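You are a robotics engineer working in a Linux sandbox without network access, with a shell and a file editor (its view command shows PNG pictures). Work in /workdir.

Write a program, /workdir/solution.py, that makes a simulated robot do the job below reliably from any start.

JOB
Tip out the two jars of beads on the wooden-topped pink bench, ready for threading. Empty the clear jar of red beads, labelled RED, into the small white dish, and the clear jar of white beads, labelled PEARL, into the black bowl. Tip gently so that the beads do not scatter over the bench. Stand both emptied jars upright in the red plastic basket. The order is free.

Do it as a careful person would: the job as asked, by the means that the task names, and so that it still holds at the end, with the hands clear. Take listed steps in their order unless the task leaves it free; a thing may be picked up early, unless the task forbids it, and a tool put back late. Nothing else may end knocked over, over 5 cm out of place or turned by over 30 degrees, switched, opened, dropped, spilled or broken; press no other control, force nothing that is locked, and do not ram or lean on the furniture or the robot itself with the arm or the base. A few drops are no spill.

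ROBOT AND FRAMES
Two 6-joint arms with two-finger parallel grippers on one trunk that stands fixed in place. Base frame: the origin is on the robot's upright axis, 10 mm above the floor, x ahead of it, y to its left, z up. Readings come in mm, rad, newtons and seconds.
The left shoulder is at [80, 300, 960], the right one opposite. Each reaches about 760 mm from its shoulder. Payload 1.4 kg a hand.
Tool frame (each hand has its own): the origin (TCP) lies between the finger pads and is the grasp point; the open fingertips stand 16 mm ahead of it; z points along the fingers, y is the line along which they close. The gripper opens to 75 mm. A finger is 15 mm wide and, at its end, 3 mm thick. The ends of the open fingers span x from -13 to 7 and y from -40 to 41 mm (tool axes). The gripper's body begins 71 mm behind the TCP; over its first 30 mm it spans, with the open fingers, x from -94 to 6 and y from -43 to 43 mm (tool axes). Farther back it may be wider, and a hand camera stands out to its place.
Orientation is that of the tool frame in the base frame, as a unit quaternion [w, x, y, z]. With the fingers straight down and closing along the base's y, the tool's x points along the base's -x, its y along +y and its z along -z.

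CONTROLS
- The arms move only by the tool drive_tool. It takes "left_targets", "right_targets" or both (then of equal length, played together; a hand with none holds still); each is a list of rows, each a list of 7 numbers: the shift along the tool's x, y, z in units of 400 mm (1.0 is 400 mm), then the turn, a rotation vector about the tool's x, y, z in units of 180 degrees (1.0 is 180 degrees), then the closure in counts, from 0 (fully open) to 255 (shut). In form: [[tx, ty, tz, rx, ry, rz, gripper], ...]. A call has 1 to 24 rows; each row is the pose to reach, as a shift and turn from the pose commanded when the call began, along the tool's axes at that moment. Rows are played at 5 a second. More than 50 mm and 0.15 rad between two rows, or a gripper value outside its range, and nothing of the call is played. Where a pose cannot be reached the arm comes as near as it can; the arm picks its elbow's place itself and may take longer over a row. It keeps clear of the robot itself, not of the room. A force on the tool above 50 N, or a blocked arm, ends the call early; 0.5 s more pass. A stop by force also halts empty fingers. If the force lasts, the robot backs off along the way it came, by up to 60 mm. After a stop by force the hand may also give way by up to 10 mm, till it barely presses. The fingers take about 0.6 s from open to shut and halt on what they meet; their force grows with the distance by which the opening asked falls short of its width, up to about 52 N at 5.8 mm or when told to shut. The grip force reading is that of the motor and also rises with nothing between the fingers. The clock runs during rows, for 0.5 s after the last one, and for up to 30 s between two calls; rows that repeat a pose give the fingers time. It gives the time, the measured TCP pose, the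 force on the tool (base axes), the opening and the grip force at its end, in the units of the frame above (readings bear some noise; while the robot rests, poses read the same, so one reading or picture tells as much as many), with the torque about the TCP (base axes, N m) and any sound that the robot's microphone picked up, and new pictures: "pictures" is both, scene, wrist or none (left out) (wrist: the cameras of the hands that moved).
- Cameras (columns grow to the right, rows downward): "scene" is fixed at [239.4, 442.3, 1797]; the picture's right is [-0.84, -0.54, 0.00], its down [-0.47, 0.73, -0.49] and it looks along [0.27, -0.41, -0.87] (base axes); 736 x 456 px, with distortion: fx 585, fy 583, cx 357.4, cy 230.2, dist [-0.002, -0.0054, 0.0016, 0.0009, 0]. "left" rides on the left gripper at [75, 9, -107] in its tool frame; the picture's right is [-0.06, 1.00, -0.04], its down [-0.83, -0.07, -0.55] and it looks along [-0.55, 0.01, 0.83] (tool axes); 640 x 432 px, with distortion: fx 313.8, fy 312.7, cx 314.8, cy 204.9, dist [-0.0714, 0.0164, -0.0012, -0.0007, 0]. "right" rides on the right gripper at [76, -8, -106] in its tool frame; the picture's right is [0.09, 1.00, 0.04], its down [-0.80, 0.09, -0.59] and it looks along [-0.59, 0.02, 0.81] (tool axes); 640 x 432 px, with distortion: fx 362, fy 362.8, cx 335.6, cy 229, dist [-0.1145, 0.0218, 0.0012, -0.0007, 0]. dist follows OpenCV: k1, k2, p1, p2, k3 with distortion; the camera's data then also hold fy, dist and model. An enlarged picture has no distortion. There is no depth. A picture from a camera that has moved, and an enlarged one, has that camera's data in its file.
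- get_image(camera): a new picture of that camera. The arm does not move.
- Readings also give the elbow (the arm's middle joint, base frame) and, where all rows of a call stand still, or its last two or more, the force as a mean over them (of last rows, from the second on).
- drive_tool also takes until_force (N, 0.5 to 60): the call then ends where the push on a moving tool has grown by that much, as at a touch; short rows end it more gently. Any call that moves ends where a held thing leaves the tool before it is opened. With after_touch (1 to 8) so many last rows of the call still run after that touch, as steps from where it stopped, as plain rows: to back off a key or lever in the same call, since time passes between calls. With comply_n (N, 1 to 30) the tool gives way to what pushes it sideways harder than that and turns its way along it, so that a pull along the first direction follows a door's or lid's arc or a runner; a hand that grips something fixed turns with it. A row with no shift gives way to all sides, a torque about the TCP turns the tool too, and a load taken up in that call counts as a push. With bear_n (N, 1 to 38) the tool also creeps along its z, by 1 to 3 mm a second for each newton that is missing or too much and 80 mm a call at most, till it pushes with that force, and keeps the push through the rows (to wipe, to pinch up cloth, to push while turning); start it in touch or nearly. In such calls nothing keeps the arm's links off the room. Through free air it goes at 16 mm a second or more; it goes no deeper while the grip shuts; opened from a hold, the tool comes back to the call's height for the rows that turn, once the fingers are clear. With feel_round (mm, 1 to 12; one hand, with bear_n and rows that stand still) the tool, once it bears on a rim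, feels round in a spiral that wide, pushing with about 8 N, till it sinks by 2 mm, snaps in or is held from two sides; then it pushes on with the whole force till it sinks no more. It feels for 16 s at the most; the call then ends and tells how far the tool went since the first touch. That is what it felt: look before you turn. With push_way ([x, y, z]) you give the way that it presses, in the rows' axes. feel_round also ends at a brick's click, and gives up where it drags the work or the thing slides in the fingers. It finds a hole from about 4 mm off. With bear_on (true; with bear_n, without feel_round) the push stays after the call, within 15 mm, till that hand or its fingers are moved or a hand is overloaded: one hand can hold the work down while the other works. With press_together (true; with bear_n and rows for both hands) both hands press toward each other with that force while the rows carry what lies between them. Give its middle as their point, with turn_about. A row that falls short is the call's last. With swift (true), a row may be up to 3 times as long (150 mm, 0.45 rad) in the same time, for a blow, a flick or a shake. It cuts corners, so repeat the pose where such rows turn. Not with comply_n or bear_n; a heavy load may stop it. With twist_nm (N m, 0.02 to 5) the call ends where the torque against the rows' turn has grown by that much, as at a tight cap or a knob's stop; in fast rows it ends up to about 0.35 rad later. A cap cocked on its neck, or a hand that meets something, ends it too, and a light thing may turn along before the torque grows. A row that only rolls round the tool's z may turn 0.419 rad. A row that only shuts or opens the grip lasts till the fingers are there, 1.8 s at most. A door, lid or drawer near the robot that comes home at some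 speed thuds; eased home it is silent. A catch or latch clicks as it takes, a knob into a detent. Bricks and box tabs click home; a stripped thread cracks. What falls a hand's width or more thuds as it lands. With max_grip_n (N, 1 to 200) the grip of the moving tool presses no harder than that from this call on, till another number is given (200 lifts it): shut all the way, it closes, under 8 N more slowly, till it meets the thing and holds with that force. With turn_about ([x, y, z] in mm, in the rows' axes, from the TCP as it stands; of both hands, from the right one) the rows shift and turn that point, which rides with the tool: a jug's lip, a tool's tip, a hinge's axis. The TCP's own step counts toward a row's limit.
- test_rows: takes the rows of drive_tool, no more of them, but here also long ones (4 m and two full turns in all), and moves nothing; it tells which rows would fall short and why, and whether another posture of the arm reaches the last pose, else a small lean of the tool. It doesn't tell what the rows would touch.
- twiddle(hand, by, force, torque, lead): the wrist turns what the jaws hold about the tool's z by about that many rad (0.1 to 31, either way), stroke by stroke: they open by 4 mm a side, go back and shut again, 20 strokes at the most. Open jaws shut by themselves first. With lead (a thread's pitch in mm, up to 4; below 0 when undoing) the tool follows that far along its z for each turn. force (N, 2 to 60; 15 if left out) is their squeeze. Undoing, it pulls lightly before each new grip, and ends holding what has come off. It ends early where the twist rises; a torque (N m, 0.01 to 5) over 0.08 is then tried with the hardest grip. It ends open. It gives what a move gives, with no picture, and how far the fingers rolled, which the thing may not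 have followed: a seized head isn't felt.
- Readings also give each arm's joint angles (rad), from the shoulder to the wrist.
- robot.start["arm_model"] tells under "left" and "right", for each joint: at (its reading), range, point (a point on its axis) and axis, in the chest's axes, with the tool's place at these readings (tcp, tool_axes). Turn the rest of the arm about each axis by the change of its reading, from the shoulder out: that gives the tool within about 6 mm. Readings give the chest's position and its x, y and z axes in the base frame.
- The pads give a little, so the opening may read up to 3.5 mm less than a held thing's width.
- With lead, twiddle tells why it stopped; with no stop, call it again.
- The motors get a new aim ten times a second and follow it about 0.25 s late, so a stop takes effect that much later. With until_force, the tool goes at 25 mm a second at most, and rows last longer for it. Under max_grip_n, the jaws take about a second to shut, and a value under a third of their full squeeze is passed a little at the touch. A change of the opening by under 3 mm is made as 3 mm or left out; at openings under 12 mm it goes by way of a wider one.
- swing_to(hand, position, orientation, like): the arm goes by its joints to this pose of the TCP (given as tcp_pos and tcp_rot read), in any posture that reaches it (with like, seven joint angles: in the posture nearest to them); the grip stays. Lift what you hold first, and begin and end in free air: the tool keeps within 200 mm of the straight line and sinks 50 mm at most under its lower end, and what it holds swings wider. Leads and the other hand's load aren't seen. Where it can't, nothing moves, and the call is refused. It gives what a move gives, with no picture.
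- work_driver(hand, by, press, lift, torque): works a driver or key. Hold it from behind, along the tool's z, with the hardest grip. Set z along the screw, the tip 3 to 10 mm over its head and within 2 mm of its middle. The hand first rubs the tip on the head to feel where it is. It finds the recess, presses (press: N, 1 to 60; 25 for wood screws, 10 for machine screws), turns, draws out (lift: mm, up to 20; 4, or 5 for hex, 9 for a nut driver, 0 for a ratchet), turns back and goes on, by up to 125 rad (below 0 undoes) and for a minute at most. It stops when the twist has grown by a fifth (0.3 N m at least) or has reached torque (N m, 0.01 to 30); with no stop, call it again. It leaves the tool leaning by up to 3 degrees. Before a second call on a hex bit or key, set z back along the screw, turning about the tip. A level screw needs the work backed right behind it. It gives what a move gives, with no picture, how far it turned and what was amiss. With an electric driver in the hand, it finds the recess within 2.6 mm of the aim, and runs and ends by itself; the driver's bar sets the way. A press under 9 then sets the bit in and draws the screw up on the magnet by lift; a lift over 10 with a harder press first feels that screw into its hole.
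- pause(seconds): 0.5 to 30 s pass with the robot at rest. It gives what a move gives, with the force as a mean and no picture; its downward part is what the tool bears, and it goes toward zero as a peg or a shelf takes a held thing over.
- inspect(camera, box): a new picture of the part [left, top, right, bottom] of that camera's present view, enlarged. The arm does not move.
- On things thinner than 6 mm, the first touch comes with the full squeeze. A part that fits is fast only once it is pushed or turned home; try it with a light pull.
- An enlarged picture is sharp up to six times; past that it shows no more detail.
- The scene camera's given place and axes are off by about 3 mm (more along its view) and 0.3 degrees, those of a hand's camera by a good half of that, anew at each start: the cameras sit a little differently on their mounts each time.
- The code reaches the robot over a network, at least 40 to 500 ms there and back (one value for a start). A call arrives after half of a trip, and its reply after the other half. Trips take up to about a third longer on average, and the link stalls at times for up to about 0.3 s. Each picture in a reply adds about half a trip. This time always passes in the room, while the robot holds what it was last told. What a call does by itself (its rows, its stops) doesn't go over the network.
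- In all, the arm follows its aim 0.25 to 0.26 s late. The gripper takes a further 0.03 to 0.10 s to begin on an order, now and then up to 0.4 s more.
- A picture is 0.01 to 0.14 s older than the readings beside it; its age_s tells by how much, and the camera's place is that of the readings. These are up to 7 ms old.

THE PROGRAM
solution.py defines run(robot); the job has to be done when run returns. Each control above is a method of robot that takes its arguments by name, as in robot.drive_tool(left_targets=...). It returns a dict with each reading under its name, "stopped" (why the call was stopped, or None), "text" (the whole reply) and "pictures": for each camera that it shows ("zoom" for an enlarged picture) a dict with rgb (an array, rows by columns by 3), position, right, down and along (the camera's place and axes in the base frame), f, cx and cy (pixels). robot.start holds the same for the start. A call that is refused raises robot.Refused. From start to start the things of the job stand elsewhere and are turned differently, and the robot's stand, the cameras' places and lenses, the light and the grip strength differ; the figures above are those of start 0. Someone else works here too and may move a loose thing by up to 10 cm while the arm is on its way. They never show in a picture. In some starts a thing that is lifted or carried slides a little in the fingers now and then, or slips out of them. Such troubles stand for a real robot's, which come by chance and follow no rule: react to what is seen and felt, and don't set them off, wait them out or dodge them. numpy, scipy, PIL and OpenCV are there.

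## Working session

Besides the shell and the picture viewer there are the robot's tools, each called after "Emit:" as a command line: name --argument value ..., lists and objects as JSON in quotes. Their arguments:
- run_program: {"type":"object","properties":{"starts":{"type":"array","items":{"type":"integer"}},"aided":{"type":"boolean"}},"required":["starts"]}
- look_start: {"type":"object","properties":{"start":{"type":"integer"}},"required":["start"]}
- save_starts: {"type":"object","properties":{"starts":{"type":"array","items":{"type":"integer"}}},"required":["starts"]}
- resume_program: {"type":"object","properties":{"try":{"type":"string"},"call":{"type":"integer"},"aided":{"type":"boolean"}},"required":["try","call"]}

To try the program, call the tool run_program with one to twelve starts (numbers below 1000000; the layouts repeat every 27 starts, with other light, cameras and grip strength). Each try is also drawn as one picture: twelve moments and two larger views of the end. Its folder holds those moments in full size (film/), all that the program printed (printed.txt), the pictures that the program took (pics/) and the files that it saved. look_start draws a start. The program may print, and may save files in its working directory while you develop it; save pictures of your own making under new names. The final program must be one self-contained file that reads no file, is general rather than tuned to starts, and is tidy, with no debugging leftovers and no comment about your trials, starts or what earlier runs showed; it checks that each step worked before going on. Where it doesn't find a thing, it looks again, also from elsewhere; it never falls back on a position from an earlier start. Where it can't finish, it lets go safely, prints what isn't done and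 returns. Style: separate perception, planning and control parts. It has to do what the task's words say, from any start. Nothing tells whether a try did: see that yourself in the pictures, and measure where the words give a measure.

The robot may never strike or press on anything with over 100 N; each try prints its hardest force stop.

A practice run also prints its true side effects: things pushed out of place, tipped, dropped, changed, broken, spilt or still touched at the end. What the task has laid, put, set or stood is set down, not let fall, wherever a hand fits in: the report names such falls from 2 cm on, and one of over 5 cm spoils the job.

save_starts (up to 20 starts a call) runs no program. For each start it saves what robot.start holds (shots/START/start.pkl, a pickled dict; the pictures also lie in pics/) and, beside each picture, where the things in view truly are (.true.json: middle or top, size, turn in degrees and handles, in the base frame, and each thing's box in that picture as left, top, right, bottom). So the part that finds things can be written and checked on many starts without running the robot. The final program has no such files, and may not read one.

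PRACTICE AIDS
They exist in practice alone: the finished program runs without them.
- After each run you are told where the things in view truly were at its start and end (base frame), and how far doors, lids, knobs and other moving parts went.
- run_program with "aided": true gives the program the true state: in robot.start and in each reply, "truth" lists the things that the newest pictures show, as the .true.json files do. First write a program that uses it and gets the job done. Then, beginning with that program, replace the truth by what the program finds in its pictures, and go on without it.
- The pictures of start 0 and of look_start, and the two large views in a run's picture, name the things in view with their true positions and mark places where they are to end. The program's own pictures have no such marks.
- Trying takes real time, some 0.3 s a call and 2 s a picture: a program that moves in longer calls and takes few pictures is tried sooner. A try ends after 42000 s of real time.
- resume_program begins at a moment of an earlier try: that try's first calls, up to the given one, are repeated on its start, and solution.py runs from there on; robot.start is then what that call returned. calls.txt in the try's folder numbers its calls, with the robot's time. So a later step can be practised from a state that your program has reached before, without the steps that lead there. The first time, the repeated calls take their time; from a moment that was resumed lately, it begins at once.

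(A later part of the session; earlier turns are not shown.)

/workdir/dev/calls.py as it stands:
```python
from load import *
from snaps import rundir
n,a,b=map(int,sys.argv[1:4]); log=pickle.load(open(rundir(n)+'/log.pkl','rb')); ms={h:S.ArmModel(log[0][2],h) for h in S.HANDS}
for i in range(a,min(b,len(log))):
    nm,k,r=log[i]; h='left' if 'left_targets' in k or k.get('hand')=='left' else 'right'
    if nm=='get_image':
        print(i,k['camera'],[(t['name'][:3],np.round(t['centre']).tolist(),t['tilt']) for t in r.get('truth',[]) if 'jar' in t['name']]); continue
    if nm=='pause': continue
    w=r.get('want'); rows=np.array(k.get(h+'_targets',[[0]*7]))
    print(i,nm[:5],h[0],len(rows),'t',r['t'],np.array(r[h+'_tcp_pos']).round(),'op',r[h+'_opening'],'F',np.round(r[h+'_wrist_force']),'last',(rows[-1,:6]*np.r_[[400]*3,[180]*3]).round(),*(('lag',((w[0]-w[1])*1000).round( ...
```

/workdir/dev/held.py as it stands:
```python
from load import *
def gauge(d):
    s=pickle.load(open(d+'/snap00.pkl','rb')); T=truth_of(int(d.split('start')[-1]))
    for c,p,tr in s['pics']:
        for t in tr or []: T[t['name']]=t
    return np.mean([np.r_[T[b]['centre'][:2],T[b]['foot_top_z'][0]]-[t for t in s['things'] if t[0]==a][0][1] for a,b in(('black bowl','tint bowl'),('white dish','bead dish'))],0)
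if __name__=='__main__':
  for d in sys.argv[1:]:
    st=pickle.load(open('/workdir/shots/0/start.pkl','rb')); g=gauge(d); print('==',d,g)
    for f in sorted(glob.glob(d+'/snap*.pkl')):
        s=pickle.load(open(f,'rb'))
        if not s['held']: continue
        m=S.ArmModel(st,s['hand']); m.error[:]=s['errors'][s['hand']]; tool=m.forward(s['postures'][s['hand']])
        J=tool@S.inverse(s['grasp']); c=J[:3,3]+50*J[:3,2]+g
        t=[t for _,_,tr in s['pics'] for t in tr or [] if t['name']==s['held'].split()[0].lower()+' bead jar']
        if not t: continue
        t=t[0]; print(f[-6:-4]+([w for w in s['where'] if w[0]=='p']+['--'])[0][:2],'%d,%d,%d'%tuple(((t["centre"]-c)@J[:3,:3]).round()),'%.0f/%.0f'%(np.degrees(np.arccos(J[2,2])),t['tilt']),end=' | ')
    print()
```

```bash
cd /workdir && cat parts/a_model.py parts/d_control.py
```

```text
"""Tip the two jars of beads into their dishes and stand the jars in the basket.

Perception  surveys the bench with all cameras, calibrates the arms against the
            pictures, finds the things of the job and maps everything else.
Planning    searches grasps, pours, places and paths for the best clearance.
Control     makes the soft arms follow those paths.
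Job         runs the steps, looks again before each one and checks it afterwards.

Units are mm and rad, in the base frame; poses are 4 x 4 matrices.
"""
from contextlib import suppress
from dataclasses import dataclass
from functools import cached_property
from itertools import combinations, product

import cv2
import numpy as np
from scipy import ndimage
from scipy.spatial.transform import Rotation

DEG = np.pi / 180
UP = np.array([0.0, 0.0, 1.0])
HANDS = ("left", "right")


class StepFailed(Exception):
    """A step could not be done, or its check did not pass."""


# ------------------------------------------------------------------ geometry

def norm(vectors):
    return np.sqrt((np.asarray(vectors) ** 2).sum(-1))


def unit(vectors):
    return vectors / np.maximum(norm(vectors), 1e-9)[..., None]


def stack(*coordinates):
    return np.stack(np.broadcast_arrays(*coordinates), -1).astype(float)


def level(heading):
    """The horizontal unit vector with this heading."""
    return stack(np.cos(heading), np.sin(heading), 0.0)


def bearing(vectors):
    return np.arctan2(vectors[..., 1], vectors[..., 0])


def rot(axis, angle):
    """Rotation matrices about the x, y or z axis (0, 1 or 2)."""
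    matrix = np.zeros(np.shape(angle) + (3, 3))
    i, j = (axis + 1) % 3, (axis + 2) % 3
    matrix[..., axis, axis] = 1
    matrix[..., i, i] = matrix[..., j, j] = np.cos(angle)
    matrix[..., j, i] = np.sin(angle)
    matrix[..., i, j] = -matrix[..., j, i]
    return matrix


def from_rotvec(vector):
    return Rotation.from_rotvec(vector).as_matrix()


def to_rotvec(matrix):
    return Rotation.from_matrix(matrix).as_rotvec()


def pose(rotation, position):
    matrix = np.zeros(np.broadcast_shapes(np.shape(rotation)[:-2], np.shape(position)[:-1]) + (4, 4))
    matrix[..., :3, :3], matrix[..., :3, 3], matrix[..., 3, 3] = rotation, position, 1
    return matrix


def shifted(poses, shift):
    return pose(poses[..., :3, :3], poses[..., :3, 3] + shift)


def inverse(poses):
    return np.linalg.inv(poses)


def apply(poses, points):
    """Points (n x 3) given in the frames of the poses, in the outer frame."""
    return points @ np.swapaxes(poses[..., :3, :3], -1, -2) + poses[..., None, :3, 3]


def stride(moves):
    """The size of moves in mm, where a turn counts as its arc at 300 mm."""
    return np.maximum(norm(moves[..., :3, 3]), 300 * norm(to_rotvec(moves[..., :3, :3])))


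def straight(start, end, count=24):
    """Poses along the straight line between two poses."""
    share = np.linspace(0, 1, count)[:, None]
    turn = to_rotvec(start[:3, :3].T @ end[:3, :3])
    return pose(start[:3, :3] @ from_rotvec(share * turn), (1 - share) * start[:3, 3] + share * end[:3, 3])


def circle(radius, height, count):
    return radius * level(np.arange(count) * 2 * np.pi / count) + height * UP


def grid(*axes):
    """All combinations of the values, one axis of the result for each."""
    return stack(*np.meshgrid(*axes, indexing="ij"))


class Estimate:
    """Numbers that are fitted to the pictures, with the mean and the spread expected of them."""

    def __init__(self, mean, spread):
        self.mean, self.spread = np.array(mean, float), np.array(spread, float)
        self.value = self.mean.copy()


# --------------------------------------------------------------- robot model

class ArmModel:
    """Kinematics, shape and reading errors of one arm.

    A posture is the six true joint angles; the motors read slightly different ones.
    """

    # Joint offsets, sag per N m of weight, shift of the arm, turn and shift of the camera.
    ERROR_MEAN = np.r_[np.zeros(6), np.array([0, 0.07, 0.05, 0.32, 0.95, 0]) * DEG, np.zeros(9)]
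    ERROR_SPREAD = np.r_[np.array([0.5, 0.7, 1, 3, 2, 3, 0, 0.03, 0.04, 0.1, 0.4, 0]) * DEG,
                         [10] * 3, [0.2 * DEG] * 3, [2] * 3]
    LINK_RADII = np.array([38, 38, 40, 45, 38, 38, 38, 38, 38, 38])

    def __init__(self, start, hand):
        data = start["arm_model"][hand]
        self.hand = hand
        self.side = np.sign(data["axis"][0][2])
        points = np.array(data["point"]) + start["chest position"]
        tcp = np.array(data["tcp"]) + start["chest position"]
        at = self.motor_angles(data["at"])
        self.base = np.r_[points[0, :2], points[1, 2]]
        self.shoulder = norm(points[1, :2] - points[0, :2])
        self.upper, self.fore = norm(points[3] - points[1]), norm(points[4] - points[3])
        forearm = rot(2, -at[0]) @ (points[4] - points[3])
        self.crank = at[1] + at[2] - np.arctan2(forearm[0], forearm[2])
        wrist_axes = rot(2, at[0]) @ rot(1, at[1:4].sum())
        self.wrist = (points[5] - points[4]) @ wrist_axes[:, 2]
        tool_axes = wrist_axes @ rot(0, at[4]) @ rot(2, at[5])
        self.tool = tool_axes.T @ (tcp - points[4] - self.wrist * wrist_axes[:, 2])
        self.low, self.high = np.sort([self.motor_angles(end) for end in np.transpose(data["range"])], 0)
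        self.low[2] = self.crank + 0.05  # the elbow stays bent
        self.calibration = Estimate(self.ERROR_MEAN, self.ERROR_SPREAD)
        self.error = self.calibration.value
        self.mount = inverse(self.tool_reading(start)) @ camera_pose(start["pictures"][hand])
        self.hand_spheres = self._hand_spheres()

    def _hand_spheres(self):
        """Spheres (x, y, z, radius) in the tool frame that cover the open hand and its camera."""
        finger = [(0, 12, 4), (-2, 4, 5), (-10, -2, 5), (0, -8, 7), (-18, -14, 7), (-4, -24, 10), (-32, -28, 9),
                  (-20, -38, 12), (-7, -46, 14), (-50, -42, 10), (-8, -62, 15), (-32, -60, 15), (-56, -62, 14),
                  (-82, -64, 13)]
        spheres = [(x, side * (37 + r), z, r) for x, z, r in finger for side in (1, -1)]
        spheres += [(x, y, -80, 19) for x in (-78, -44, -10) for y in (26, -26)]
        spheres += [(-76, 0, -92, 22), (-12, 0, -80, 19)] + [(-44, 0, z, 31) for z in (-100, -125, -150, -175)]
        camera = self.mount[:3, 3] - 21 * self.mount[:3, 2]
        spheres += [(*point, 9) for point in np.linspace([-5, 0, -128], camera, 7)[:-1]] + [(*camera, 16)]
        return np.array(spheres, float)

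    def motor_angles(self, joints):
        """The robot's seven readings as six angles that turn alike on both arms."""
        return np.array([self.side * joints[0], joints[1], joints[3], joints[4],
                         self.side * (joints[5] - np.pi / 2), self.side * joints[6]])

    def tool_reading(self, reply):
        w, x, y, z = reply[f"{self.hand}_tcp_rot"]
        return pose(Rotation.from_quat([x, y, z, w]).as_matrix(), reply[f"{self.hand}_tcp_pos"])

    def _links(self, angles):
        """Length and lean from the upright of the upper arm, the forearm and the wrist."""
        return ((self.upper, angles[..., 1]), (self.fore, angles[..., 1] + angles[..., 2] - self.crank),
                (self.wrist, angles[..., 1:4].sum(-1)))

    def _chain(self, angles):
        """Tool pose, the points shoulder, elbow, wrist and knuckle, and the wrist's axes."""
        outward = level(angles[..., 0])
        points = [self.base + self.shoulder * outward]
        for length, lean in self._links(angles):
            points.append(points[-1] + length * (np.sin(lean)[..., None] * outward + np.cos(lean)[..., None] * UP))
        wrist_axes = rot(2, angles[..., 0]) @ rot(1, angles[..., 1:4].sum(-1))
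        axes = wrist_axes @ rot(0, angles[..., 4]) @ rot(2, angles[..., 5])
        return pose(axes, points[-1] + axes @ self.tool), points, wrist_axes

    def nominal(self, angles):
        """The tool pose that the robot itself reckons from these motor angles."""
        return self._chain(angles)[0]

    def jacobian(self, angles):
        """Tool shift (3 rows) and turn (3 rows) for each joint's turn."""
        here, there = self.nominal(angles), self.nominal(angles + 1e-4 * np.eye(6))
        return 1e4 * np.c_[there[:, :3, 3] - here[:3, 3], to_rotvec(there[:, :3, :3] @ here[:3, :3].T)].T

    def weight_torque(self, angles, load=0.0):
        """Joint torques (N m) from the arm's own weight and a load (N) at the tool."""
        def energy(at):
            tool, points, _ = self._chain(at)
            hand = apply(tool, np.array([[-44.0, 0, -100]]))[..., 0, :]
            weights = zip((12.3, 7.1, 6.1, 5.9, load), (*points[1:], hand, tool[..., :3, 3]))
            return sum(newtons * point[..., 2] / 1000 for newtons, point in weights)
        return 1e4 * (energy(angles)[..., None] - energy(angles[..., None, :] + 1e-4 * np.eye(6)))

    def misreading(self, angles, load=0.0):
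        """True joint angles less motor angles."""
        return self.error[:6] + self.error[6:12] * self.weight_torque(angles, load)

    @property
    def origin(self):
        return self.base + self.error[12:15]

    @property
    def mount_error(self):
        return pose(from_rotvec(self.error[15:18]), self.error[18:21])

    def forward(self, postures):
        return shifted(self.nominal(postures), self.error[12:15])

    def solve(self, tools):
        """Postures for tool poses. Out of reach the elbow is straight, which has no leeway."""
        axes = tools[..., :3, :3]
        knuckle = tools[..., :3, 3] - axes @ self.tool - self.origin
        swing = bearing(knuckle)
        local = rot(2, -swing) @ axes
        lean = np.arctan2(local[..., 0, 2], local[..., 2, 2]) % (2 * np.pi)
        out = norm(knuckle[..., :2]) - self.shoulder - self.wrist * np.sin(lean)
        up = knuckle[..., 2] - self.wrist * np.cos(lean)
        cosine = (out ** 2 + up ** 2 - self.upper ** 2 - self.fore ** 2) / (2 * self.upper * self.fore)
        bend = np.arccos(np.clip(cosine, -1, 1))
        lift = np.arctan2(out, up) - np.arctan2(self.fore * np.sin(bend), self.upper + self.fore * np.cos(bend))
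        return stack(swing, lift, bend + self.crank, lean - lift - bend - self.crank,
                     np.arcsin(np.clip(-local[..., 1, 2], -1, 1)), np.arctan2(local[..., 1, 0], local[..., 1, 1]))

    def leeway(self, postures):
        """How far the postures are from a joint's limit, a straight elbow, or a wrist over the arm's base."""
        angles = postures - self.error[:6] - self.error[6:12] * [0, 9, 6, 1, 0, 0]
        spare = np.minimum(angles - self.low, self.high - angles).min(-1)
        out = self.shoulder + sum(length * np.sin(lean) for length, lean in self._links(postures))
        bend = np.minimum(angles, postures)[..., 2] - self.crank
        return np.min([spare, bend - 0.12, (out - 35) / 200], 0)

    def spheres(self, postures, carried):
        """Centres and radii of the spheres of the hand, of what it carries, and of the links."""
        tool, (shoulder, elbow, wrist, knuckle), wrist_axes = self._chain(postures)
        back = -wrist_axes[..., 0]
        links = [knuckle + 65 * back, (knuckle + wrist) / 2 + 35 * back, wrist]
        links += [elbow + share * (wrist - elbow) for share in (0, 0.2, 0.4, 0.6, 0.8)]
        links += [shoulder + share * (elbow - shoulder) for share in (0.6, 0.8)]
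        riding = np.r_[self.hand_spheres, carried]
        centres = np.concatenate([apply(tool, riding[:, :3]), np.stack(links, -2)], -2)
        return centres + self.error[12:15], np.r_[riding[:, 3], self.LINK_RADII]

    def upper_arm_distance(self, postures, points):
        """Distance of points from this arm's own base and upper arm."""
        shoulder, elbow = (point[..., None, :] + self.error[12:15] for point in self._chain(postures)[1][:2])
        along = np.clip(((points - shoulder) * (elbow - shoulder)).sum(-1) / self.upper ** 2, 0, 1)
        upper_arm = norm(points - shoulder - along[..., None] * (elbow - shoulder)) - 35
        offset = points - self.origin
        return np.minimum(upper_arm, np.hypot(norm(offset[..., :2]), np.maximum(offset[..., 2], 0)) - 50)


def camera_pose(picture):
    left, _, right = np.linalg.svd(np.c_[picture["right"], picture["down"], picture["along"]])
    return pose(left @ right, picture["position"])


# ------------------------------------------------------------------- control

class Arm:
    """Drives one arm along paths of postures, making up for its friction and its give."""

    STIFFNESS = np.array([80.0, 80, 80, 40, 20, 20])  # N m per rad
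    SWING_PLAY = 0.15 * DEG                           # of the first joint, to each side

    def __init__(self, robot, hand):
        self.robot, self.hand = robot, hand
        self.model = ArmModel(robot.start, hand)
        self.reply = robot.start
        self.command = self.model.tool_reading(robot.start)
        self.closure = 0
        self.load = 0.0
        self.drag = np.zeros(6)  # -1 to 1: the way in which each joint last pushed against its friction
        self.trim = np.zeros(6)
        self.swing = self.angles[0]

    @property
    def angles(self):
        return self.model.motor_angles(self.reply[f"{self.hand}_joint angles"])

    @property
    def link_angles(self):
        """The motor angles with the play of the first joint taken up."""
        return np.r_[self.swing, self.angles[1:]]

    @property
    def posture(self):
        return self.link_angles + self.model.misreading(self.angles, self.load)

    @property
    def tool(self):
        return self.model.forward(self.posture)

    @property
    def opening(self):
        return self.reply[f"{self.hand}_opening"]

    @property
    def holds_something(self):
        return self.closure > 0 and self.opening > 45

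    def _take(self, reply):
        self.reply = reply
        self.swing = np.clip(self.swing, self.angles[0] - self.SWING_PLAY, self.angles[0] + self.SWING_PLAY)

    def _play(self, commands, **options):
        """Send the commands, with more in between where a step is too long for one row."""
        poses = [self.command]
        for command in commands:
            poses += list(straight(poses[-1], command, int(stride(inverse(poses[-1]) @ command) / 42) + 2)[1:])
        for first in range(1, len(poses), 24):
            self._send(np.array(poses[first:first + 24]), options)

    def _send(self, commands, options):
        steps = inverse(self.command) @ commands
        rows = np.c_[steps[:, :3, 3] / 400, to_rotvec(steps[:, :3, :3]) / np.pi, np.full(len(steps), self.closure)]
        try:
            self._take(self.robot.drive_tool(**{f"{self.hand}_targets": rows.tolist()}, **options))
        except self.robot.Refused as refusal:
            raise StepFailed(f"the {self.hand} arm refused a move: {refusal}") from refusal
        self.command = commands[-1]
        if self.reply["stopped"] or "out of reach" in self.reply["text"]:
            reason = self.reply["stopped"] or "a pose was out of reach"
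            say('STOP', self.reply["text"])  #dbg
            self._regain_command()
            raise StepFailed(f"the {self.hand} arm stopped: {reason}")

    def _regain_command(self):
        """After an interrupted call, make the commanded pose a known one again."""
        self.command = self.model.tool_reading(self.reply)
        self.drag, self.trim = np.zeros(6), np.zeros(6)
        try:
            self._take(self.robot.swing_to(hand=self.hand, position=self.reply[f"{self.hand}_tcp_pos"],
                                           orientation=self.reply[f"{self.hand}_tcp_rot"]))
        except self.robot.Refused:
            pass

    def _commands(self, angles):
        """Tool poses to command so that the motors come to these angles."""
        own, loaded = self.model.weight_torque(angles), self.model.weight_torque(angles, self.load)
        friction = ([4, 2, 2, 6, 7, 5] + np.abs(loaded) * [0, 1.2, 1.2, 0, 0, 0]) / 1000
        drags = []
        for step in np.diff(np.r_[[self.angles], angles], axis=0):
            self.drag = np.clip(self.drag + step / 0.005, -1, 1)
            drags.append(self.drag)
        aims = angles + friction * drags - (loaded - own) / self.STIFFNESS + self.trim
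        return self.model.nominal(np.clip(aims, self.model.low + 0.01, self.model.high - 0.01))

    def _learn(self, wanted):
        """Trim the commands by the part of the joints' lag that shows at the tool."""
        jacobian = self.model.jacobian(wanted) * np.c_[[1, 1, 1, 200, 200, 200]]
        effect = jacobian.T @ jacobian
        lag = np.linalg.solve(effect + 40 ** 2 * np.eye(6), effect @ (wanted - self.angles))
        self.trim = np.clip(0.95 * self.trim + 0.5 * lag, -0.03, 0.03)

    def _run(self, postures, learn):
        angles = postures - self.model.misreading(postures, self.load)
        angles[:, 0] += np.clip(np.diff(np.r_[self.swing, angles[:, 0]]) * 20, -self.SWING_PLAY, self.SWING_PLAY)
        self._play(self._commands(angles))
        if learn:
            self._learn(angles[-1])
        self.reply['want'] = (postures[-1], self.posture, self.trim, self.drag, self.load)  #dbg

    def follow(self, path, pace=25.0, learn=True):
        """Move through the postures, by about `pace` mm a row, easing in and out."""
        path = np.r_[[self.posture], np.reshape(path, (-1, 6))]
        path = np.concatenate([np.linspace(a, b, 12) for a, b in zip(path, path[1:])])
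        tools = self.model.nominal(path)
        way = np.r_[0, np.cumsum(stride(inverse(tools[:-1]) @ tools[1:]))]
        count = int(way[-1] / pace) + 2
        strides = np.r_[0.5, np.ones(count - 2), 0.5]
        stations = np.cumsum(strides) * way[-1] / strides.sum()
        rows = stack(*(np.interp(stations, way, joint) for joint in path.T))
        for part in np.array_split(rows, -(-count // 20)):
            self._run(part, learn)

    def move_straight(self, tool, pace=12.0, learn=True):
        path = self.model.solve(straight(self.tool, tool))[1:]
        if self.model.leeway(path[-1]) < -0.1:
            raise StepFailed(f"the {self.hand} hand cannot reach its aim")
        self.follow(path, pace, learn)

    def settle(self, tool, tolerance=3.0, tries=3):
        """Nudge the tool until it rests within the tolerance of the pose."""
        for _ in range(tries):
            if norm(self.tool[:3, 3] - tool[:3, 3]) <= tolerance:
                break
            self.move_straight(tool)

    def lower(self, tool, extra=16.0):
        """Lower the tool until what it holds stands on something, at most `extra` mm beyond the pose."""
        heights = [np.inf, np.inf]
        for height in np.arange(12, -extra - 1, -4):
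            self.move_straight(shifted(tool, height * UP), 6, learn=False)
            heights.append(self.tool[2, 3])
            if heights[-3] - heights[-1] < 3:
                break
        say('  lower', np.round(heights[2:] - tool[2, 3], 1))  #dbg
        self.load, self.drag, self.trim = 0.0, np.zeros(6), np.zeros(6)
        self._play(self._commands(np.array([self.angles] * 2)))

    def grip(self, newtons):
        self.closure = 255
        self._play(np.array([self.command] * 7), max_grip_n=newtons)

    def release(self):
        self.closure = 0
        self._play(np.array([self.command] * 4))

    def look(self):
        picture = self.robot.get_image(camera=self.hand)["pictures"][self.hand]
        return HandView(picture, self.model, self.angles, self.link_angles, self.load)
```

```bash
cd /workdir && cat dev/snaps.py; python3 dev/snaps.py 3 0.8 159:12 159:13 159:14 159:16 159:17 159:18 159:13:s 159:15:s 159:17:s; python3 dev/calls.py 159 87 140 | cut -c1-200
```

```text
from load import *
from held import gauge
TN={'black bowl':'tint bowl','white dish':'bead dish','red basket':'plastic basket','RED jar':'red bead jar','PEARL jar':'pearl bead jar'}
_st={}
def start_of(d):
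    import os,json
    if d not in _st:
        if os.path.exists(d+'/start.pkl'): _st[d]=pickle.load(open(d+'/start.pkl','rb'))
        else:
            _st[d]=pickle.load(open(d+'/log.pkl','rb'))[0][2]; pickle.dump(_st[d],open(d+'/start.pkl','wb'))
    return _st[d]
def rundir(n): return sorted(glob.glob('/workdir/runs/*_start%d'%n))[-1]
def snap(n,k):
    d=rundir(n); s=pickle.load(open(d+'/snap%02d.pkl'%k,'rb')); st=start_of(d)
    ms={h:S.ArmModel(st,h) for h in S.HANDS}
    for h in ms: ms[h].error[:]=s['errors'][h]
    sv=S.Survey(); sv.top.value[:]=s['things'][0][1][2]
    for t,(name,foot,place,size) in zip(sv.things,s['things']):
        t.name=name; t.place.value[:]=t.place.mean[:]=place; t.size.value[:]=size
        if abs(foot[2]-sv.top.value[0])>1e-6: t.base=S.Estimate([foot[2]],[0])
    err=S.Estimate(s['scene'],np.zeros(6)); views=[]; T={}
    for c,p,tr in sorted(s['pics'],key=lambda x:x[0]!='scene'):
        for t in tr or []: T[t['name']]=t
        v=S.SceneView(p,err) if c in('scene','zoom') else S.HandView(p,ms[c],*p['state'][1:4])
        for h in ms:
            if h!=c: ce,ra=ms[h].spheres(s['postures'][h],S.NOTHING); v.hide(ce,ra+6)
        views.append(v)
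    held=[t for t in sv.things if t.name==s['held']]
    return types.SimpleNamespace(s=s,models=ms,survey=sv,views=views,truth=T,held=held[0] if held else None,grasp=s['grasp'],dir=d,where=s['where'])
def draw(im,v,t,col=(0,255,0),k=1):
    f=t.pose; p,_=t.outline((v.eye-f[:3,3])@f[:3,:3])
    for x,y in v.project(S.apply(f,p)): 
        if abs(x)<5000 and abs(y)<5000: cv2.circle(im,(int((x+.5)*k),int((y+.5)*k)),1,col,-1)
def over(o,v):
    im=v.rgb.copy()
    for t in o.survey.things:
        if t is o.held: t=types.SimpleNamespace(pose=o.models[o.s['hand']].forward(o.s['postures'][o.s['hand']])@S.inverse(o.grasp),outline=t.outline)
        draw(im,v,t)
    return im
if __name__=='__main__':
    ims=[]
    for a in sys.argv[3:]:
        n,k=map(int,a.split(':')[:2]); o=snap(n,k); v=o.views[0 if a.endswith(':s') else -1]; im=over(o,v); cv2.putText(im,a,(5,20),0,.7,(255,255,0),2); ims.append(im)
    mont(ims,int(sys.argv[1]),scale=float(sys.argv[2]))
87 drive r 12 t 184.4 [ 512. -205. 1179.] op 75.0 F [4. 2. 1.] last [-157.  178.    6.  -21.   -7.   -4.] lag [ 4. -3. -3.  4.  2.  2.] trim [-2. -2. -4.  6. -0.  2.] bend 1.55 
88 drive r 11 t 187.2 [ 667.  -72. 1100.] op 75.0 F [-8. -2. -2.] last [ 85. 152. 149. -31.   1.  -8.] lag [  4.   8. -13.   4.  -4.  -4.] trim [ -0.   2. -10.   7.  -2.   0.] bend 1.07 
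89 right [('red', [773.0, 5.0, 904.0], 0), ('pea', [435.0, -349.0, 908.0], 0)]
90 scene [('red', [773.0, 5.0, 904.0], 0), ('pea', [435.0, -349.0, 908.0], 0)]
91 drive r 13 t 191.0 [708. -54. 997.] op 75.0 F [-6. -0. -1.] last [101.  -5.  53. -26.   0. -10.] lag [-1.  2. -3.  4.  5. -5.] trim [ -1.   2. -10.   8.   0.  -2.] bend 0.84 
92 right [('red', [773.0, 5.0, 904.0], 0), ('pea', [435.0, -349.0, 908.0], 0)]
93 scene [('red', [773.0, 5.0, 904.0], 0), ('pea', [435.0, -349.0, 908.0], 0)]
94 drive r 4 t 193.3 [718. -51. 992.] op 75.0 F [-9. -4. -0.] last [ 6. -1. 11.  3.  0.  1.] lag [-1. -2.  7. -2. -1.  4.] trim [-1.  1. -7.  7. -1. -0.] bend 0.80 
95 right [('red', [773.0, 5.0, 904.0], 0), ('pea', [435.0, -349.0, 908.0], 0)]
96 drive r 5 t 195.6 [732. -39. 985.] op 75.0 F [-16.  -6.  -1.] last [ 6. -0. 19.  0.  1.  1.] lag [ 2. -0. -3. -2.  3. 10.] trim [-0.  1. -8.  6.  1.  5.] bend 0.62 
97 right [('red', [773.0, 5.0, 904.0], 0), ('pea', [435.0, -349.0, 908.0], 0)]
98 drive r 6 t 198.0 [755. -26. 983.] op 75.0 F [-10.  -4.   1.] last [ 3. -3. 26.  1. -0.  1.] lag [  4.  12. -20.  15.  -3.  -3.] trim [ 2.  2. -8.  8. -1.  4.] bend 0.19 
99 drive r 2 t 199.0 [753. -23. 975.] op 75.0 F [6. 0. 0.] last [ 1.  2.  1. -1.  0. -0.] lag [ -0.   9. -29.   8.  -3.  -3.] trim [  2.   1. -11.   5.  -2.   2.] bend 0.19 
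100 drive r 2 t 200.1 [754. -25. 980.] op 75.0 F [-7. -3. -1.] last [-2. -5. -2.  0. -0. -0.] lag [-0. -3.  6. -8. -1. -3.] trim [  2.   1. -11.   3.  -2.   1.] bend 0.19 
101 right [('red', [773.0, 13.0, 904.0], 0), ('pea', [435.0, -349.0, 908.0], 0)]
102 drive r 7 t 205.7 [753. -23. 970.] op 0.0 F [ 2. -1.  0.] last [ 0.  0.  0.  0. -0.  0.] 
103 drive r 4 t 207.7 [753. -24. 971.] op 75.0 F [-2. -1. -1.] last [ 0.  0.  0.  0. -0.  0.] 
104 drive r 11 t 210.6 [715. -63. 984.] op 75.0 F [ 8.  2. -1.] last [-16.  -3. -59.  -0.  -1.  -1.] lag [-0. -5. 15. -5.  7. -6.] trim [ 1. -1. -5.  1.  1. -2.] bend 0.87 
105 right [('red', [778.0, 31.0, 904.0], 0), ('pea', [435.0, -349.0, 908.0], 0)]
106 drive r 14 t 214.4 [ 535.  -80. 1232.] op 75.0 F [-2. -3. -5.] last [-238.   99. -166.   30.   14.  -29.] lag [-3.  9. -9.  5. -5.  1.] trim [ 0.  3. -8.  3. -2. -2.] bend 1.03 
107 drive r 13 t 217.7 [ 397. -179. 1342.] op 75.0 F [2. 1. 4.] last [ -19. -106. -167.   -9.   14.  -76.] lag [-7. -3. 11. -7. -5. -6.] trim [-3.  2. -4.  1. -3. -4.] bend 0.81 
108 right [('red', [778.0, 31.0, 904.0], 0), ('pea', [435.0, -349.0, 908.0], 0)]
109 drive r 10 t 220.6 [ 411. -417. 1364.] op 75.0 F [ 4. -0.  8.] last [220.  85.   6.   7.  -7.  42.] lag [ 8. -7.  2. -9. 12.  3.] trim [ 0. -0. -5. -2.  1. -3.] bend 0.60 
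110 right [('red', [778.0, 31.0, 904.0], 0), ('pea', [435.0, -349.0, 908.0], 0)]
111 drive r 15 t 224.4 [ 441. -296. 1249.] op 75.0 F [ 2. -2.  5.] last [-82. 134.  77. -30.   0.  86.] lag [ 1.  3. -9.  1.  3.  4.] trim [ 1.  0. -8. -2.  3. -0.] bend 0.67 
112 drive r 14 t 227.9 [ 455. -188. 1224.] op 75.0 F [-7.  2. -8.] last [25. 78. 74. -4. 24. 81.] lag [ -1.   3. -11.  -2.  -6.   2.] trim [  0.   1. -11.  -4.  -0.   1.] bend 0.74 
113 right [('red', [778.0, 31.0, 904.0], 0), ('pea', [435.0, -349.0, 908.0], 0)]
114 drive r 9 t 230.5 [ 346.   34. 1206.] op 75.0 F [2. 1. 1.] last [209. -50. 120.  10. -23. -12.] lag [-4.  5. 14. -7. -1. -4.] trim [-2.  4. -6. -5. -0. -1.] bend 0.71 
115 right [('red', [778.0, 31.0, 904.0], 0), ('pea', [435.0, -349.0, 908.0], 0)]
116 drive r 13 t 234.0 [ 229. -297. 1114.] op 75.0 F [1. 4. 4.] last [-211. -266. -128.   11.  -25.  -66.] lag [ 5.  3.  1.  4.  7. -1.] trim [-1.  5. -5. -3.  2. -2.] bend 1.76 
117 scene [('red', [778.0, 31.0, 904.0], 0), ('pea', [435.0, -349.0, 908.0], 0)]
118 drive r 2 t 240.7 [ 229. -298. 1113.] op 75.0 F [-0. -2. -0.] last [ 2.  0.  1.  0.  1. -1.] lag [ -7.   3.  -2.   5. -10.   4.] trim [-2.  7. -5. -0. -1.  1.] bend 1.76 
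119 drive l 11 t 243.7 [ 459.  234. 1140.] op 75.0 F [-4.  2. -7.] last [-197.  -70.  155.    9.  -11.    2.] lag [ 2.  2. -4.  2. -5.  1.] trim [-1.  1. -4. -1. -6. -1.] bend 1.39 
120 drive l 10 t 246.3 [ 643.  120. 1058.] op 75.0 F [-8.  3. -1.] last [-20. -83. 216.   8.  -9.   1.] lag [-0. -3.  3. -1.  1.  2.] trim [-1. -1. -3. -1. -5. -0.] bend 1.08 
121 left [('red', [778.0, 31.0, 904.0], 0), ('pea', [435.0, -349.0, 908.0], 0)]
122 scene [('red', [778.0, 31.0, 904.0], 0), ('pea', [435.0, -349.0, 908.0], 0)]
123 drive l 12 t 249.9 [716.  66. 983.] op 75.0 F [-3. -1.  2.] last [ 51. -18. 109.  14. -11.  12.] lag [-2.  2. 10.  1.  5.  2.] trim [-2.  1.  2.  0. -3.  1.] bend 0.93 
124 drive l 2 t 250.9 [715.  62. 983.] op 75.0 F [-2.  0.  3.] last [12. -9.  0.  1.  1. -0.] lag [-0.  0.  1. 24.  1.  7.] trim [-2.  1.  3. 10. -2.  4.] bend 0.93 
125 drive l 2 t 251.9 [715.  63. 983.] op 75.0 F [-2.  2.  2.] last [ 6. -1. -1.  0.  1. -0.] lag [-0.  2. -3. 26.  3.  6.] trim [-2.  1.  4. 20. -1.  7.] bend 0.93 
126 drive l 2 t 253.0 [715.  62. 983.] op 75.0 F [2. 0. 3.] last [ 1. -1.  0.  0.  0.  0.] lag [-0.  2. -3. 26.  1.  6.] trim [-2.  2.  4. 30. -1.  9.] bend 0.93 
127 left [('red', [778.0, 31.0, 904.0], 0), ('pea', [435.0, -349.0, 908.0], 0)]
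128 scene [('red', [778.0, 31.0, 904.0], 0), ('pea', [435.0, -349.0, 908.0], 0)]
129 drive l 7 t 255.9 [741.  57. 982.] op 75.0 F [-4.  2.  3.] last [ 8.  4. 29. -2. -0.  0.] lag [-7. 19.  7. 18.  9.  0.] trim [-6. 11.  8. 30.  4.  8.] bend 0.73 
130 left [('red', [778.0, 31.0, 904.0], 0), ('pea', [435.0, -349.0, 908.0], 0)]
131 drive l 8 t 258.8 [756.  32. 937.] op 75.0 F [-9.  4.  1.] last [10. -8. 32.  3.  1.  0.] lag [  4.   1. -32. -11.  -5. -10.] trim [-3.  8. -2. 20.  1.  3.] bend 0.31 
132 drive l 3 t 260.0 [760.  36. 941.] op 75.0 F [-15.   4.   0.] last [-11.  13.  -2.  -2.  -2.  -1.] lag [  4. -20.  16. -25.  -5.  -3.] trim [-1.  2. -3. 13. -1.  2.] bend 0.31 
133 drive l 3 t 261.4 [760.  39. 942.] op 75.0 F [-5.  1. -1.] last [-24.   4.  -6.  -1.  -2.   0.] lag [  2.  -4.  -8. -18.   6.  -2.] trim [-0.  0. -8.  4.  2.  0.] bend 0.31 
134 drive l 2 t 262.5 [763.  39. 956.] op 75.0 F [ 7. -3. -2.] last [-12.  -0.  -0.   0.  -2.   0.] lag [ -1.  -1.  13. -14.  -1.  -2.] trim [-0.  2. -5.  0.  2. -1.] bend 0.31 
135 left [('red', [779.0, 28.0, 904.0], 0), ('pea', [435.0, -349.0, 908.0], 0)]
136 drive l 7 t 265.1 [763.  39. 958.] op 67.0 F [ 6. -2.  0.] last [-0. -0. -0.  0. -0.  0.] 
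137 drive l 7 t 267.1 [749.  45. 990.] op 67.0 F [ 8. -3. -1.] last [-46.   1. -22.   0.  -3.   1.] lag [  0.   2.  17. -22.  -5.   3.] trim [-0.  5. -1. -7. -1.  1.] bend 0.50 
138 left [('red', [768.0, 33.0, 937.0], 2), ('pea', [435.0, -349.0, 908.0], 0)]
139 drive l 17 t 276.8 [ 699.   15. 1079.] op 67.0 F [15. -5.  1.] last [-86. -53. -35.  -3.  -6.  -2.] lag [ 0. 10. -2. -9.  4. -5.] trim [ -0.   9.  -2. -10.   1.  -1.] bend 0.79 
```

View /workdir/dev/v.png

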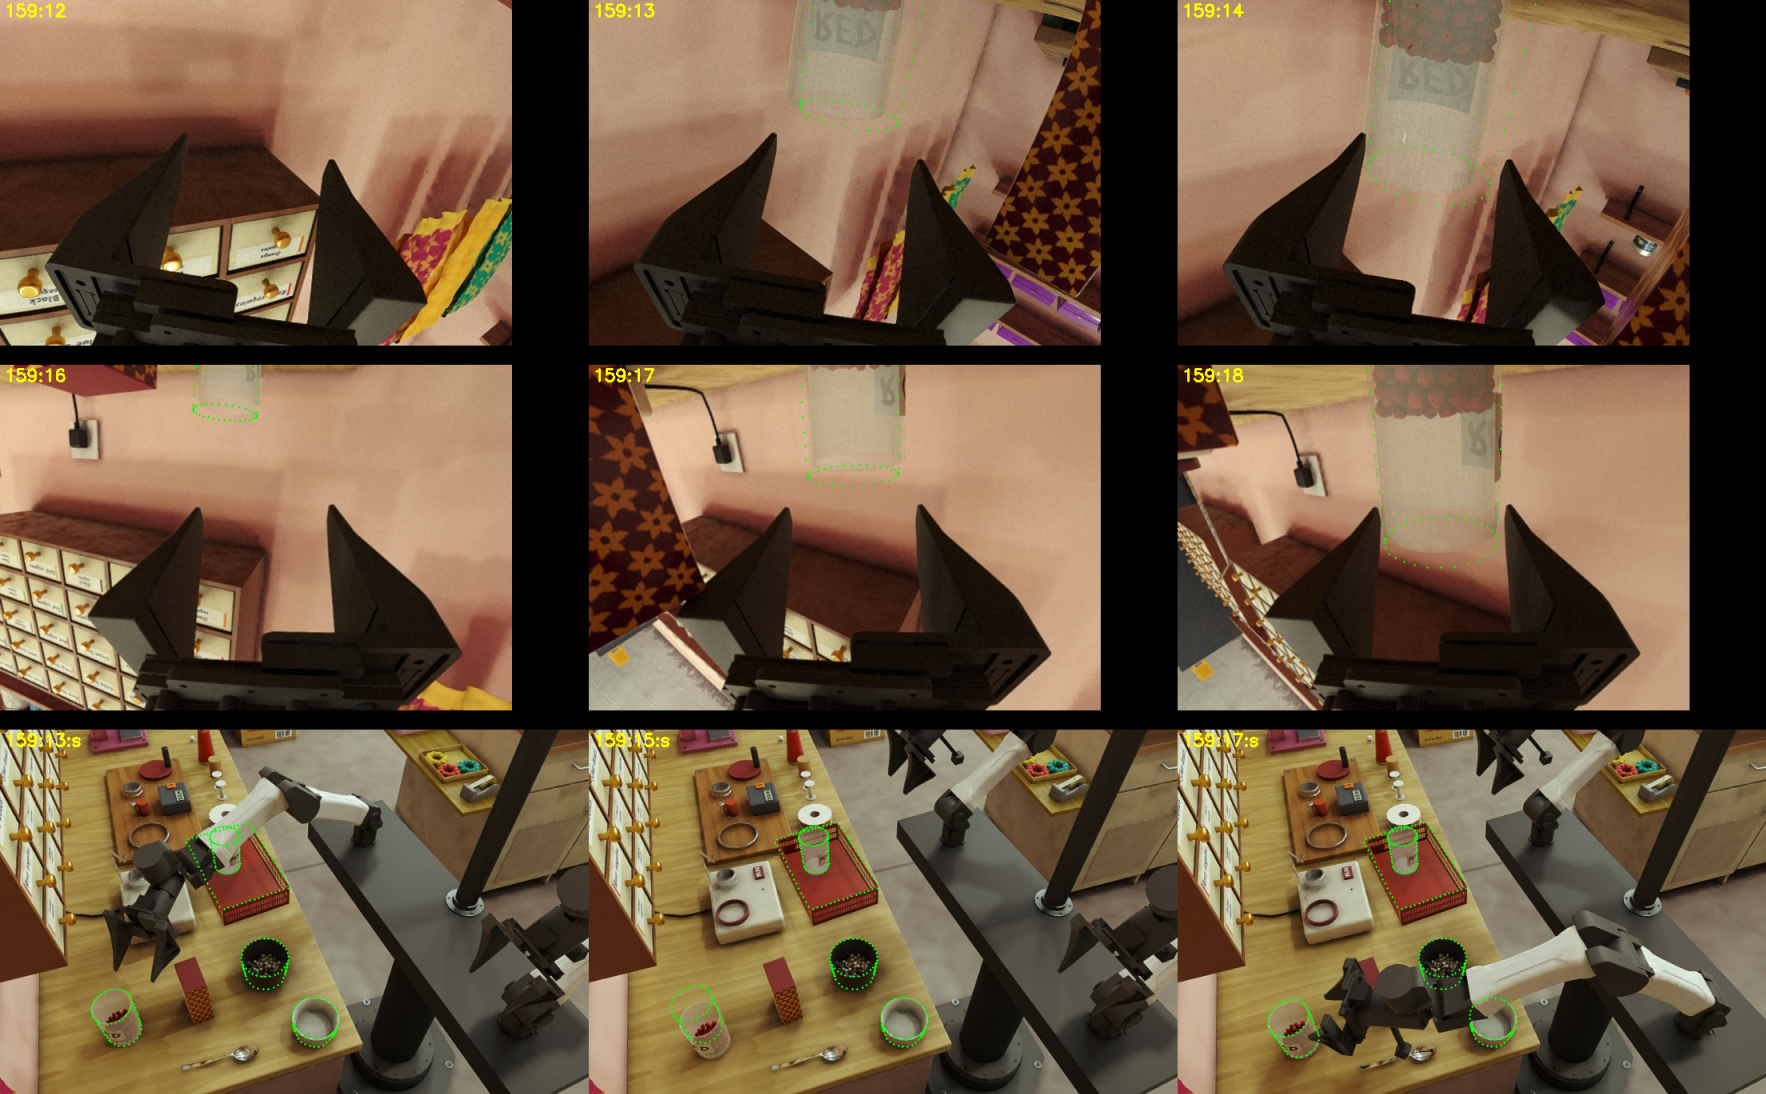

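```bash
cd /workdir && cat parts/b4_bench.py parts/b5_survey.py; cat dev/held.py
```

```text
# ------------------------------------------------------- perception: the bench

class BenchEdge(Thing):
    """A stretch of the bench's border, with the wood on the side of its x axis."""

    def __init__(self, views, things, headings, gaps):
        """Find the edge with one of these headings, at one of these distances from the nearest thing."""
        super().__init__("bench edge", "wood", things[0].base, [0, 270, 0], np.zeros(3))
        feet = np.array([thing.foot for thing in things])
        heading, gap = grid(headings, gaps).reshape(-1, 2).T
        offset = (level(heading) @ (feet - feet.mean(0)).T).min(1) - gap
        places = np.c_[feet.mean(0) + level(heading) * offset[:, None], heading]
        self.score, place = self.best_of(views, places, [6, 6, 0, 0.03 if len(headings) > 1 else 0.002])
        self.put(place)

    def outline(self, eyes):
        return np.linspace(-1, 1, 40)[:, None] * self.size.value, unit(self.size.value)

    def probes(self):
        points = self.outline(None)[0][::3]
        return points + [14, 0, 0], np.r_[points - [14, 0, 0], points[::2] - [90, 0, 0]]

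    def depth(self, points):
        return (points - self.foot) @ self.pose[:3, 0]


class Bench:
    """The extent of the bench, and how high it is built up with things other than those of the job."""

    STEP, REACH = 3.0, 840.0  # of the views as laid flat on the bench
    TALLEST = 215.0

    def __init__(self, views, things):
        self.middle = np.mean([thing.foot for thing in things], 0)
        self.height = self.middle[2]
        clearest = BenchEdge(views, things, np.arange(0, 360, 3) * DEG, np.arange(25, 250, 8))
        edges = [BenchEdge(views, things, [clearest.place.value[2] + turn * np.pi / 2], np.arange(25, 300, 3))
                 for turn in range(4)]
        facing = np.argmin([edge.depth(np.zeros(3)) for edge in edges])
        self.front, self.back = edges[facing], edges[facing - 2]
        end = max(edges[facing - 1], edges[facing - 3], key=lambda edge: edge.score)
        self.ends = [end] if end.score > 0.3 else []
        say('edges', np.array([edges[facing - k].score for k in (0, 2, 1, 3)]), self.front.place.value[2] / DEG, self.front.depth(np.array([0 * UP, self.back.foot])))  #dbg
        self.cells = stack(*np.moveaxis(Room.CELLS, -1, 0), self.height)
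        self.clutter = np.maximum(self._carve(self._backgrounds(views, things)), 10 * self._litter(views, things))
        for thing in things:
            self.clutter[thing.footprint(self.cells) < 10] = 0

    def inset(self, points):
        """How far the points lie within the bench's front edge and ends."""
        return np.min([edge.depth(points) for edge in (self.front, *self.ends)], 0)

    def add_clutter(self, view, pixels):
        """Build the map up where these pixels of the view show something new, as high as the wood stays hidden."""
        new = sample(np.float32(pixels), view.project(self.cells)) > 0.99
        columns = self.cells[new][:, None] + np.arange(0, self.TALLEST, Room.STEP)[:, None] * UP
        hidden = sample(np.maximum(pixels, 1 - view.colours["wood"]), view.project(columns)) > 0.5
        say('  new clutter', new.sum())  #dbg
        self.clutter[new] = np.maximum(self.clutter[new], Room.STEP * hidden.cumprod(1).sum(1))

    def _backgrounds(self, views, things):
        """Each view, laid flat: where it shows the bare bench or wall, and where it tells anything at all."""
        def haze(image):
            small = cv2.resize(np.float32(image), None, fx=1 / 8, fy=1 / 8, interpolation=cv2.INTER_AREA)
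            return cv2.resize(blur(small, 2.5), image.shape[1::-1])

        offsets = np.arange(-self.REACH, self.REACH, self.STEP)
        plane = self.middle + grid(offsets, offsets, [0])[:, :, 0]
        wall = self.back.depth(plane) < -4
        top = (self.inset(plane) > 4) & (self.back.depth(plane) > 4)
        flats = {}
        for view in views:
            pixels = view.project(plane)
            tint, clear = sample(view.tint, pixels), sample(view.clear, pixels) > 0.99
            covered = {thing: sample(thing.silhouette(view), pixels) > 0 for thing in things}
            clear_of_things = clear & (top | wall) & ~np.any(list(covered.values()), 0)
            wood = top & clear_of_things & (sample(view.colours["wood"], pixels) > 0.5)
            if wood.sum() > 500:
                tint -= np.median(tint[wood], 0)
                bare = (wood & (norm(tint / [0.16, 0.25, 0.9]) < 1)) | (wall & clear_of_things)
                known = np.any([covered[thing] & clear & (sample(view.colours[thing.colour], pixels) > 0.5)
                                for thing in things if thing.colour in ("red", "black")], 0)
                flats[view] = tint, bare, clear_of_things, known
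        tints = np.sort([np.where(bare[..., None], tint, np.inf) for tint, bare, _, _ in flats.values()], 0)
        counts = np.isfinite(tints).sum(0)
        usual = np.where(counts > 2 * top[..., None], np.take_along_axis(tints, counts[None] // 2, 0)[0], 0)
        for view, (tint, _, clear, known) in flats.items():
            change = (tint - usual) * CONTRAST
            alike = clear * ramp(norm(change), 0.35, 0.15)
            for _ in range(2):
                sheen = haze(change * alike[..., None]) / (haze(alike) + 0.05)[..., None]
                alike = clear * ramp(norm(change - sheen), 0.2, 0.1)
            yield view, np.float32(stack(np.maximum(alike, known), clear | known))

    def _litter(self, views, things):
        """The cells on which something thin and flat lies: most views show sharp edges there."""
        sharp, seen = 0, 1.5
        for view in views:
            pixels = view.project(self.cells + 3 * UP)
            clear = sample(view.clear * (1 - np.max([thing.silhouette(view) for thing in things], 0)), pixels) > 0.99
            detail = cv2.dilate(norm((view.tint - blur(view.tint, 2)) * CONTRAST), np.ones((3, 3)))
            sharp += clear * ramp(sample(detail, pixels), 0.05, 0.11)
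            seen += clear
        return ndimage.binary_opening((sharp / seen > 0.5) & (self.inset(self.cells) > 10), np.ones((2, 2)))

    def _carve(self, backgrounds):
        """For each cell, the height up to which nearly all views find something in their way."""
        heights = np.arange(0, self.TALLEST, Room.STEP)
        votes = np.zeros((len(heights),) + self.cells.shape[:2], np.float32)
        for view, background in backgrounds:
            eye = view.eye - self.middle
            vote = background @ np.float32([-4, 1])
            for layer, height in zip(votes, heights[heights < eye[2] - 30]):
                scale = eye[2] / (eye[2] - height)
                corner = eye[:2] + (Room.LOW - view.eye)[:2] * scale + self.REACH
                layer += cv2.warpAffine(vote, np.c_[np.eye(2) * scale * Room.STEP, corner[::-1]] / self.STEP,
                                        layer.shape[::-1], flags=cv2.WARP_INVERSE_MAP | cv2.INTER_LINEAR)
        tops = heights[np.cumsum(np.clip(votes - 1, -1.5, 10), 0).argmax(0)]
        tops += 18 * ramp(tops, 80, 140)  # the slender tips of tall things hardly show
        return ndimage.grey_opening(tops, 2) * (self.inset(self.cells) > -10)


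class Survey:
    """What is known of the bench and the things on it."""

    def __init__(self):
        self.top = Estimate([850.0], [15])  # the height of a workbench, until it is measured
        self.bowl = Round("black bowl", "black", self.top, [49, 5.5, 55], [2, 2, 1.5])
        self.dish = Round("white dish", "white", self.top, [45, 5.5, 40], [2, 2, 1.5])
        self.basket = Basket("red basket", "red", self.top, [85, 130, 60], [6, 9, 3])
        self.jars = [Jar("jar", "milky", self.top, [36, 3.6, 100], [0.7, 0.7, 1.5]) for _ in range(2)]
        self.things = [self.bowl, self.dish, self.basket, *self.jars]
        self.views = []
        self.bench = None

    @property
    def middle(self):
        return np.mean([thing.foot for thing in self.things], 0)

    def glance(self, view):
        """Place the things roughly from the scene camera alone, to know where to look."""
        self.views.append(view)
        self.bowl.put(self.bowl.search([view], np.array([300.0, 0]), 900, rise=15)[1])
        for count, thing in enumerate(self.things[1:], 1):
            thing.put(thing.search([view], self.bowl.foot, 520, self.things[:count])[1])

    def measure(self):
        """Calibrate the cameras and the arms against all views, and find the things in them."""
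        cameras = [estimate for view in self.views for estimate in view.estimates]
        evidence = Pairing.among(self.views)
        Fit(cameras).run(evidence, [30, 20, 12, 8, 5, 3, 2, 1.5, 1, 0.7, 0.5])
        middle = self.middle
        for count, thing in enumerate(self.things):
            match, place = thing.search(self.views, middle, 500, self.things[:count], rise=3 if count else 25)
            say(thing.name, round(match, 2), place)  #dbg
            if match < 0.25:
                raise StepFailed(f"no {thing.name} was found")
            thing.put(place)
            if count == 0:
                self.top.value[:] = place[2]
            evidence += [Sighting(view, thing) for view in self.views]
            if thing is self.dish:
                Fit(cameras + [self.top, self.bowl.place, self.dish.place]).run(evidence, [5, 4, 3, 2, 1.5, 1])
        Fit(self.basket.estimates[1:]).run([Sighting(view, self.basket) for view in self.views], [6, 5, 4, 3, 2])
        shapes = [estimate for thing in self.things for estimate in thing.estimates]
        Fit(cameras + shapes).run(evidence, [2, 1.5, 1, 0.7, 0.5, 0.5])
        self.bench = Bench(self.views, self.things)
        self.jars.sort(key=self._redness, reverse=True)
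        self.jars[0].name, self.jars[1].name = "RED jar", "PEARL jar"
        say([(t.name, t.foot, t.size.value) for t in self.things], [self._redness(j) for j in self.jars])  #dbg

    def _redness(self, jar):
        beads = jar.foot + np.r_[circle(24, 12, 12), circle(24, 25, 12)]
        tints = [sample(view.tint, view.project(beads))[:, 0] for view in self.views
                 if sample(view.clear, view.project(beads)).min() > 0.99]
        return np.median(np.percentile(tints, 70, axis=1))

    def _search_around(self, thing, views, reach, others):
        others = [other for other in others if other is not thing and {type(thing), type(other)} != {Jar, Basket}]
        return thing.search(views, thing.foot, reach, others)

    def has_left(self, thing, views, others):
        """Whether the views show the thing clearly better somewhere nearby than at its place."""
        here, _ = thing.best_of(views, np.array([[*thing.foot, thing.place.value[2]]]), [4, 4, 0, 0])
        there, place = self._search_around(thing, views, 120, others)
        say('  left?', thing.name, round(here, 2), round(there, 2), place[:2] - thing.foot[:2])  #dbg
        return there > max(here + 0.15, 0.3) and norm(place[:3] - thing.foot) > 15

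    def find_again(self, thing, views, reach, others):
        """Look for a thing within the reach of where it was last; tells whether it was found."""
        match, place = self._search_around(thing, views, reach, others)
        say('  again', thing.name, round(match, 2), place[:2] - thing.foot[:2])  #dbg
        if match < 0.3:
            return False
        contents = {jar: inverse(thing.pose) @ jar.pose for jar in self.jars
                    if thing is self.basket and self.in_basket(jar)}
        place[3] -= np.pi * round((place[3] - thing.place.value[2]) / np.pi)
        thing.put(place)
        if thing in self.jars:
            self.stand(thing, place)
        Fit([thing.place]).run([Sighting(view, thing) for view in views], [3, 2, 1.5, 1, 1])
        for jar, seat in contents.items():
            self.stand(jar, thing.pose @ seat[:, 3])
        return True

    def stand(self, jar, foot):
        jar.put(np.r_[foot[:2], 0, 0])
        jar.raised = self.basket.FLOOR * self.in_basket(jar)

    def vessel_for(self, jar):
        return self.dish if jar is self.jars[0] else self.bowl

    def looks_empty(self, vessel, view):
        speckle = view.speckle(vessel.foot + np.r_[circle(8, vessel.height - 10, 6), circle(18, vessel.height - 10, 10)])
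        say('  speckle', vessel.name, speckle)  #dbg
        return speckle is not None and speckle < 0.02

    def in_basket(self, jar):
        return self.basket.footprint(jar.foot) < -jar.radius / 2


class Watch:
    """Notices from the scene camera that something has left its place: bare wood shows where it stood."""

    def __init__(self, view, survey):
        self.view = view
        bench, cells = survey.bench, survey.bench.cells
        near = np.min([thing.footprint(cells) for thing in survey.things], 0) < 200
        pixels = view.project(cells[near & (bench.inset(cells) > 10) & (bench.back.depth(cells) > 10)])
        watched = cv2.fillPoly(np.zeros_like(view.clear), [cv2.convexHull(np.int32(pixels))], 1)
        self.watched = watched * cv2.erode(view.clear, np.ones((25, 25))) > 0
        self.wood = np.median(view.tint[self.watched & (view.colours["wood"] > 0.5)], 0)

    def forget(self, thing):
        self.watched &= cv2.dilate(thing.silhouette(self.view), np.ones((9, 9))) == 0

    def _wood_only_in(self, first, second):
        """The pixels that are bare wood in the first view and not in the second."""
        a, b = ((view.tint - self.wood)[..., :2] for view in (first, second))
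        pixels = (norm(a) < 0.13) & (norm(b) > 0.22) & (norm(a - b) > 0.2)
        return ndimage.binary_opening(pixels & self.watched & (first.clear * second.clear > 0), np.ones((3, 3)))

    def bared(self, view):
        return self._wood_only_in(view, self.view)

    def covered(self, view):
        return self._wood_only_in(self.view, view)
from load import *
def gauge(d):
    s=pickle.load(open(d+'/snap00.pkl','rb')); T=truth_of(int(d.split('start')[-1]))
    for c,p,tr in s['pics']:
        for t in tr or []: T[t['name']]=t
    return np.mean([np.r_[T[b]['centre'][:2],T[b]['foot_top_z'][0]]-[t for t in s['things'] if t[0]==a][0][1] for a,b in(('black bowl','tint bowl'),('white dish','bead dish'))],0)
if __name__=='__main__':
  for d in sys.argv[1:]:
    st=pickle.load(open('/workdir/shots/0/start.pkl','rb')); g=gauge(d); print('==',d,g)
    for f in sorted(glob.glob(d+'/snap*.pkl')):
        s=pickle.load(open(f,'rb'))
        if not s['held']: continue
        m=S.ArmModel(st,s['hand']); m.error[:]=s['errors'][s['hand']]; tool=m.forward(s['postures'][s['hand']])
        J=tool@S.inverse(s['grasp']); c=J[:3,3]+50*J[:3,2]+g
        t=[t for _,_,tr in s['pics'] for t in tr or [] if t['name']==s['held'].split()[0].lower()+' bead jar']
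        if not t: continue
        t=t[0]; print(f[-6:-4]+([w for w in s['where'] if w[0]=='p']+['--'])[0][:2],'%d,%d,%d'%tuple(((t["centre"]-c)@J[:3,:3]).round()),'%.0f/%.0f'%(np.degrees(np.arccos(J[2,2])),t['tilt']),end=' | ')
    print()
```

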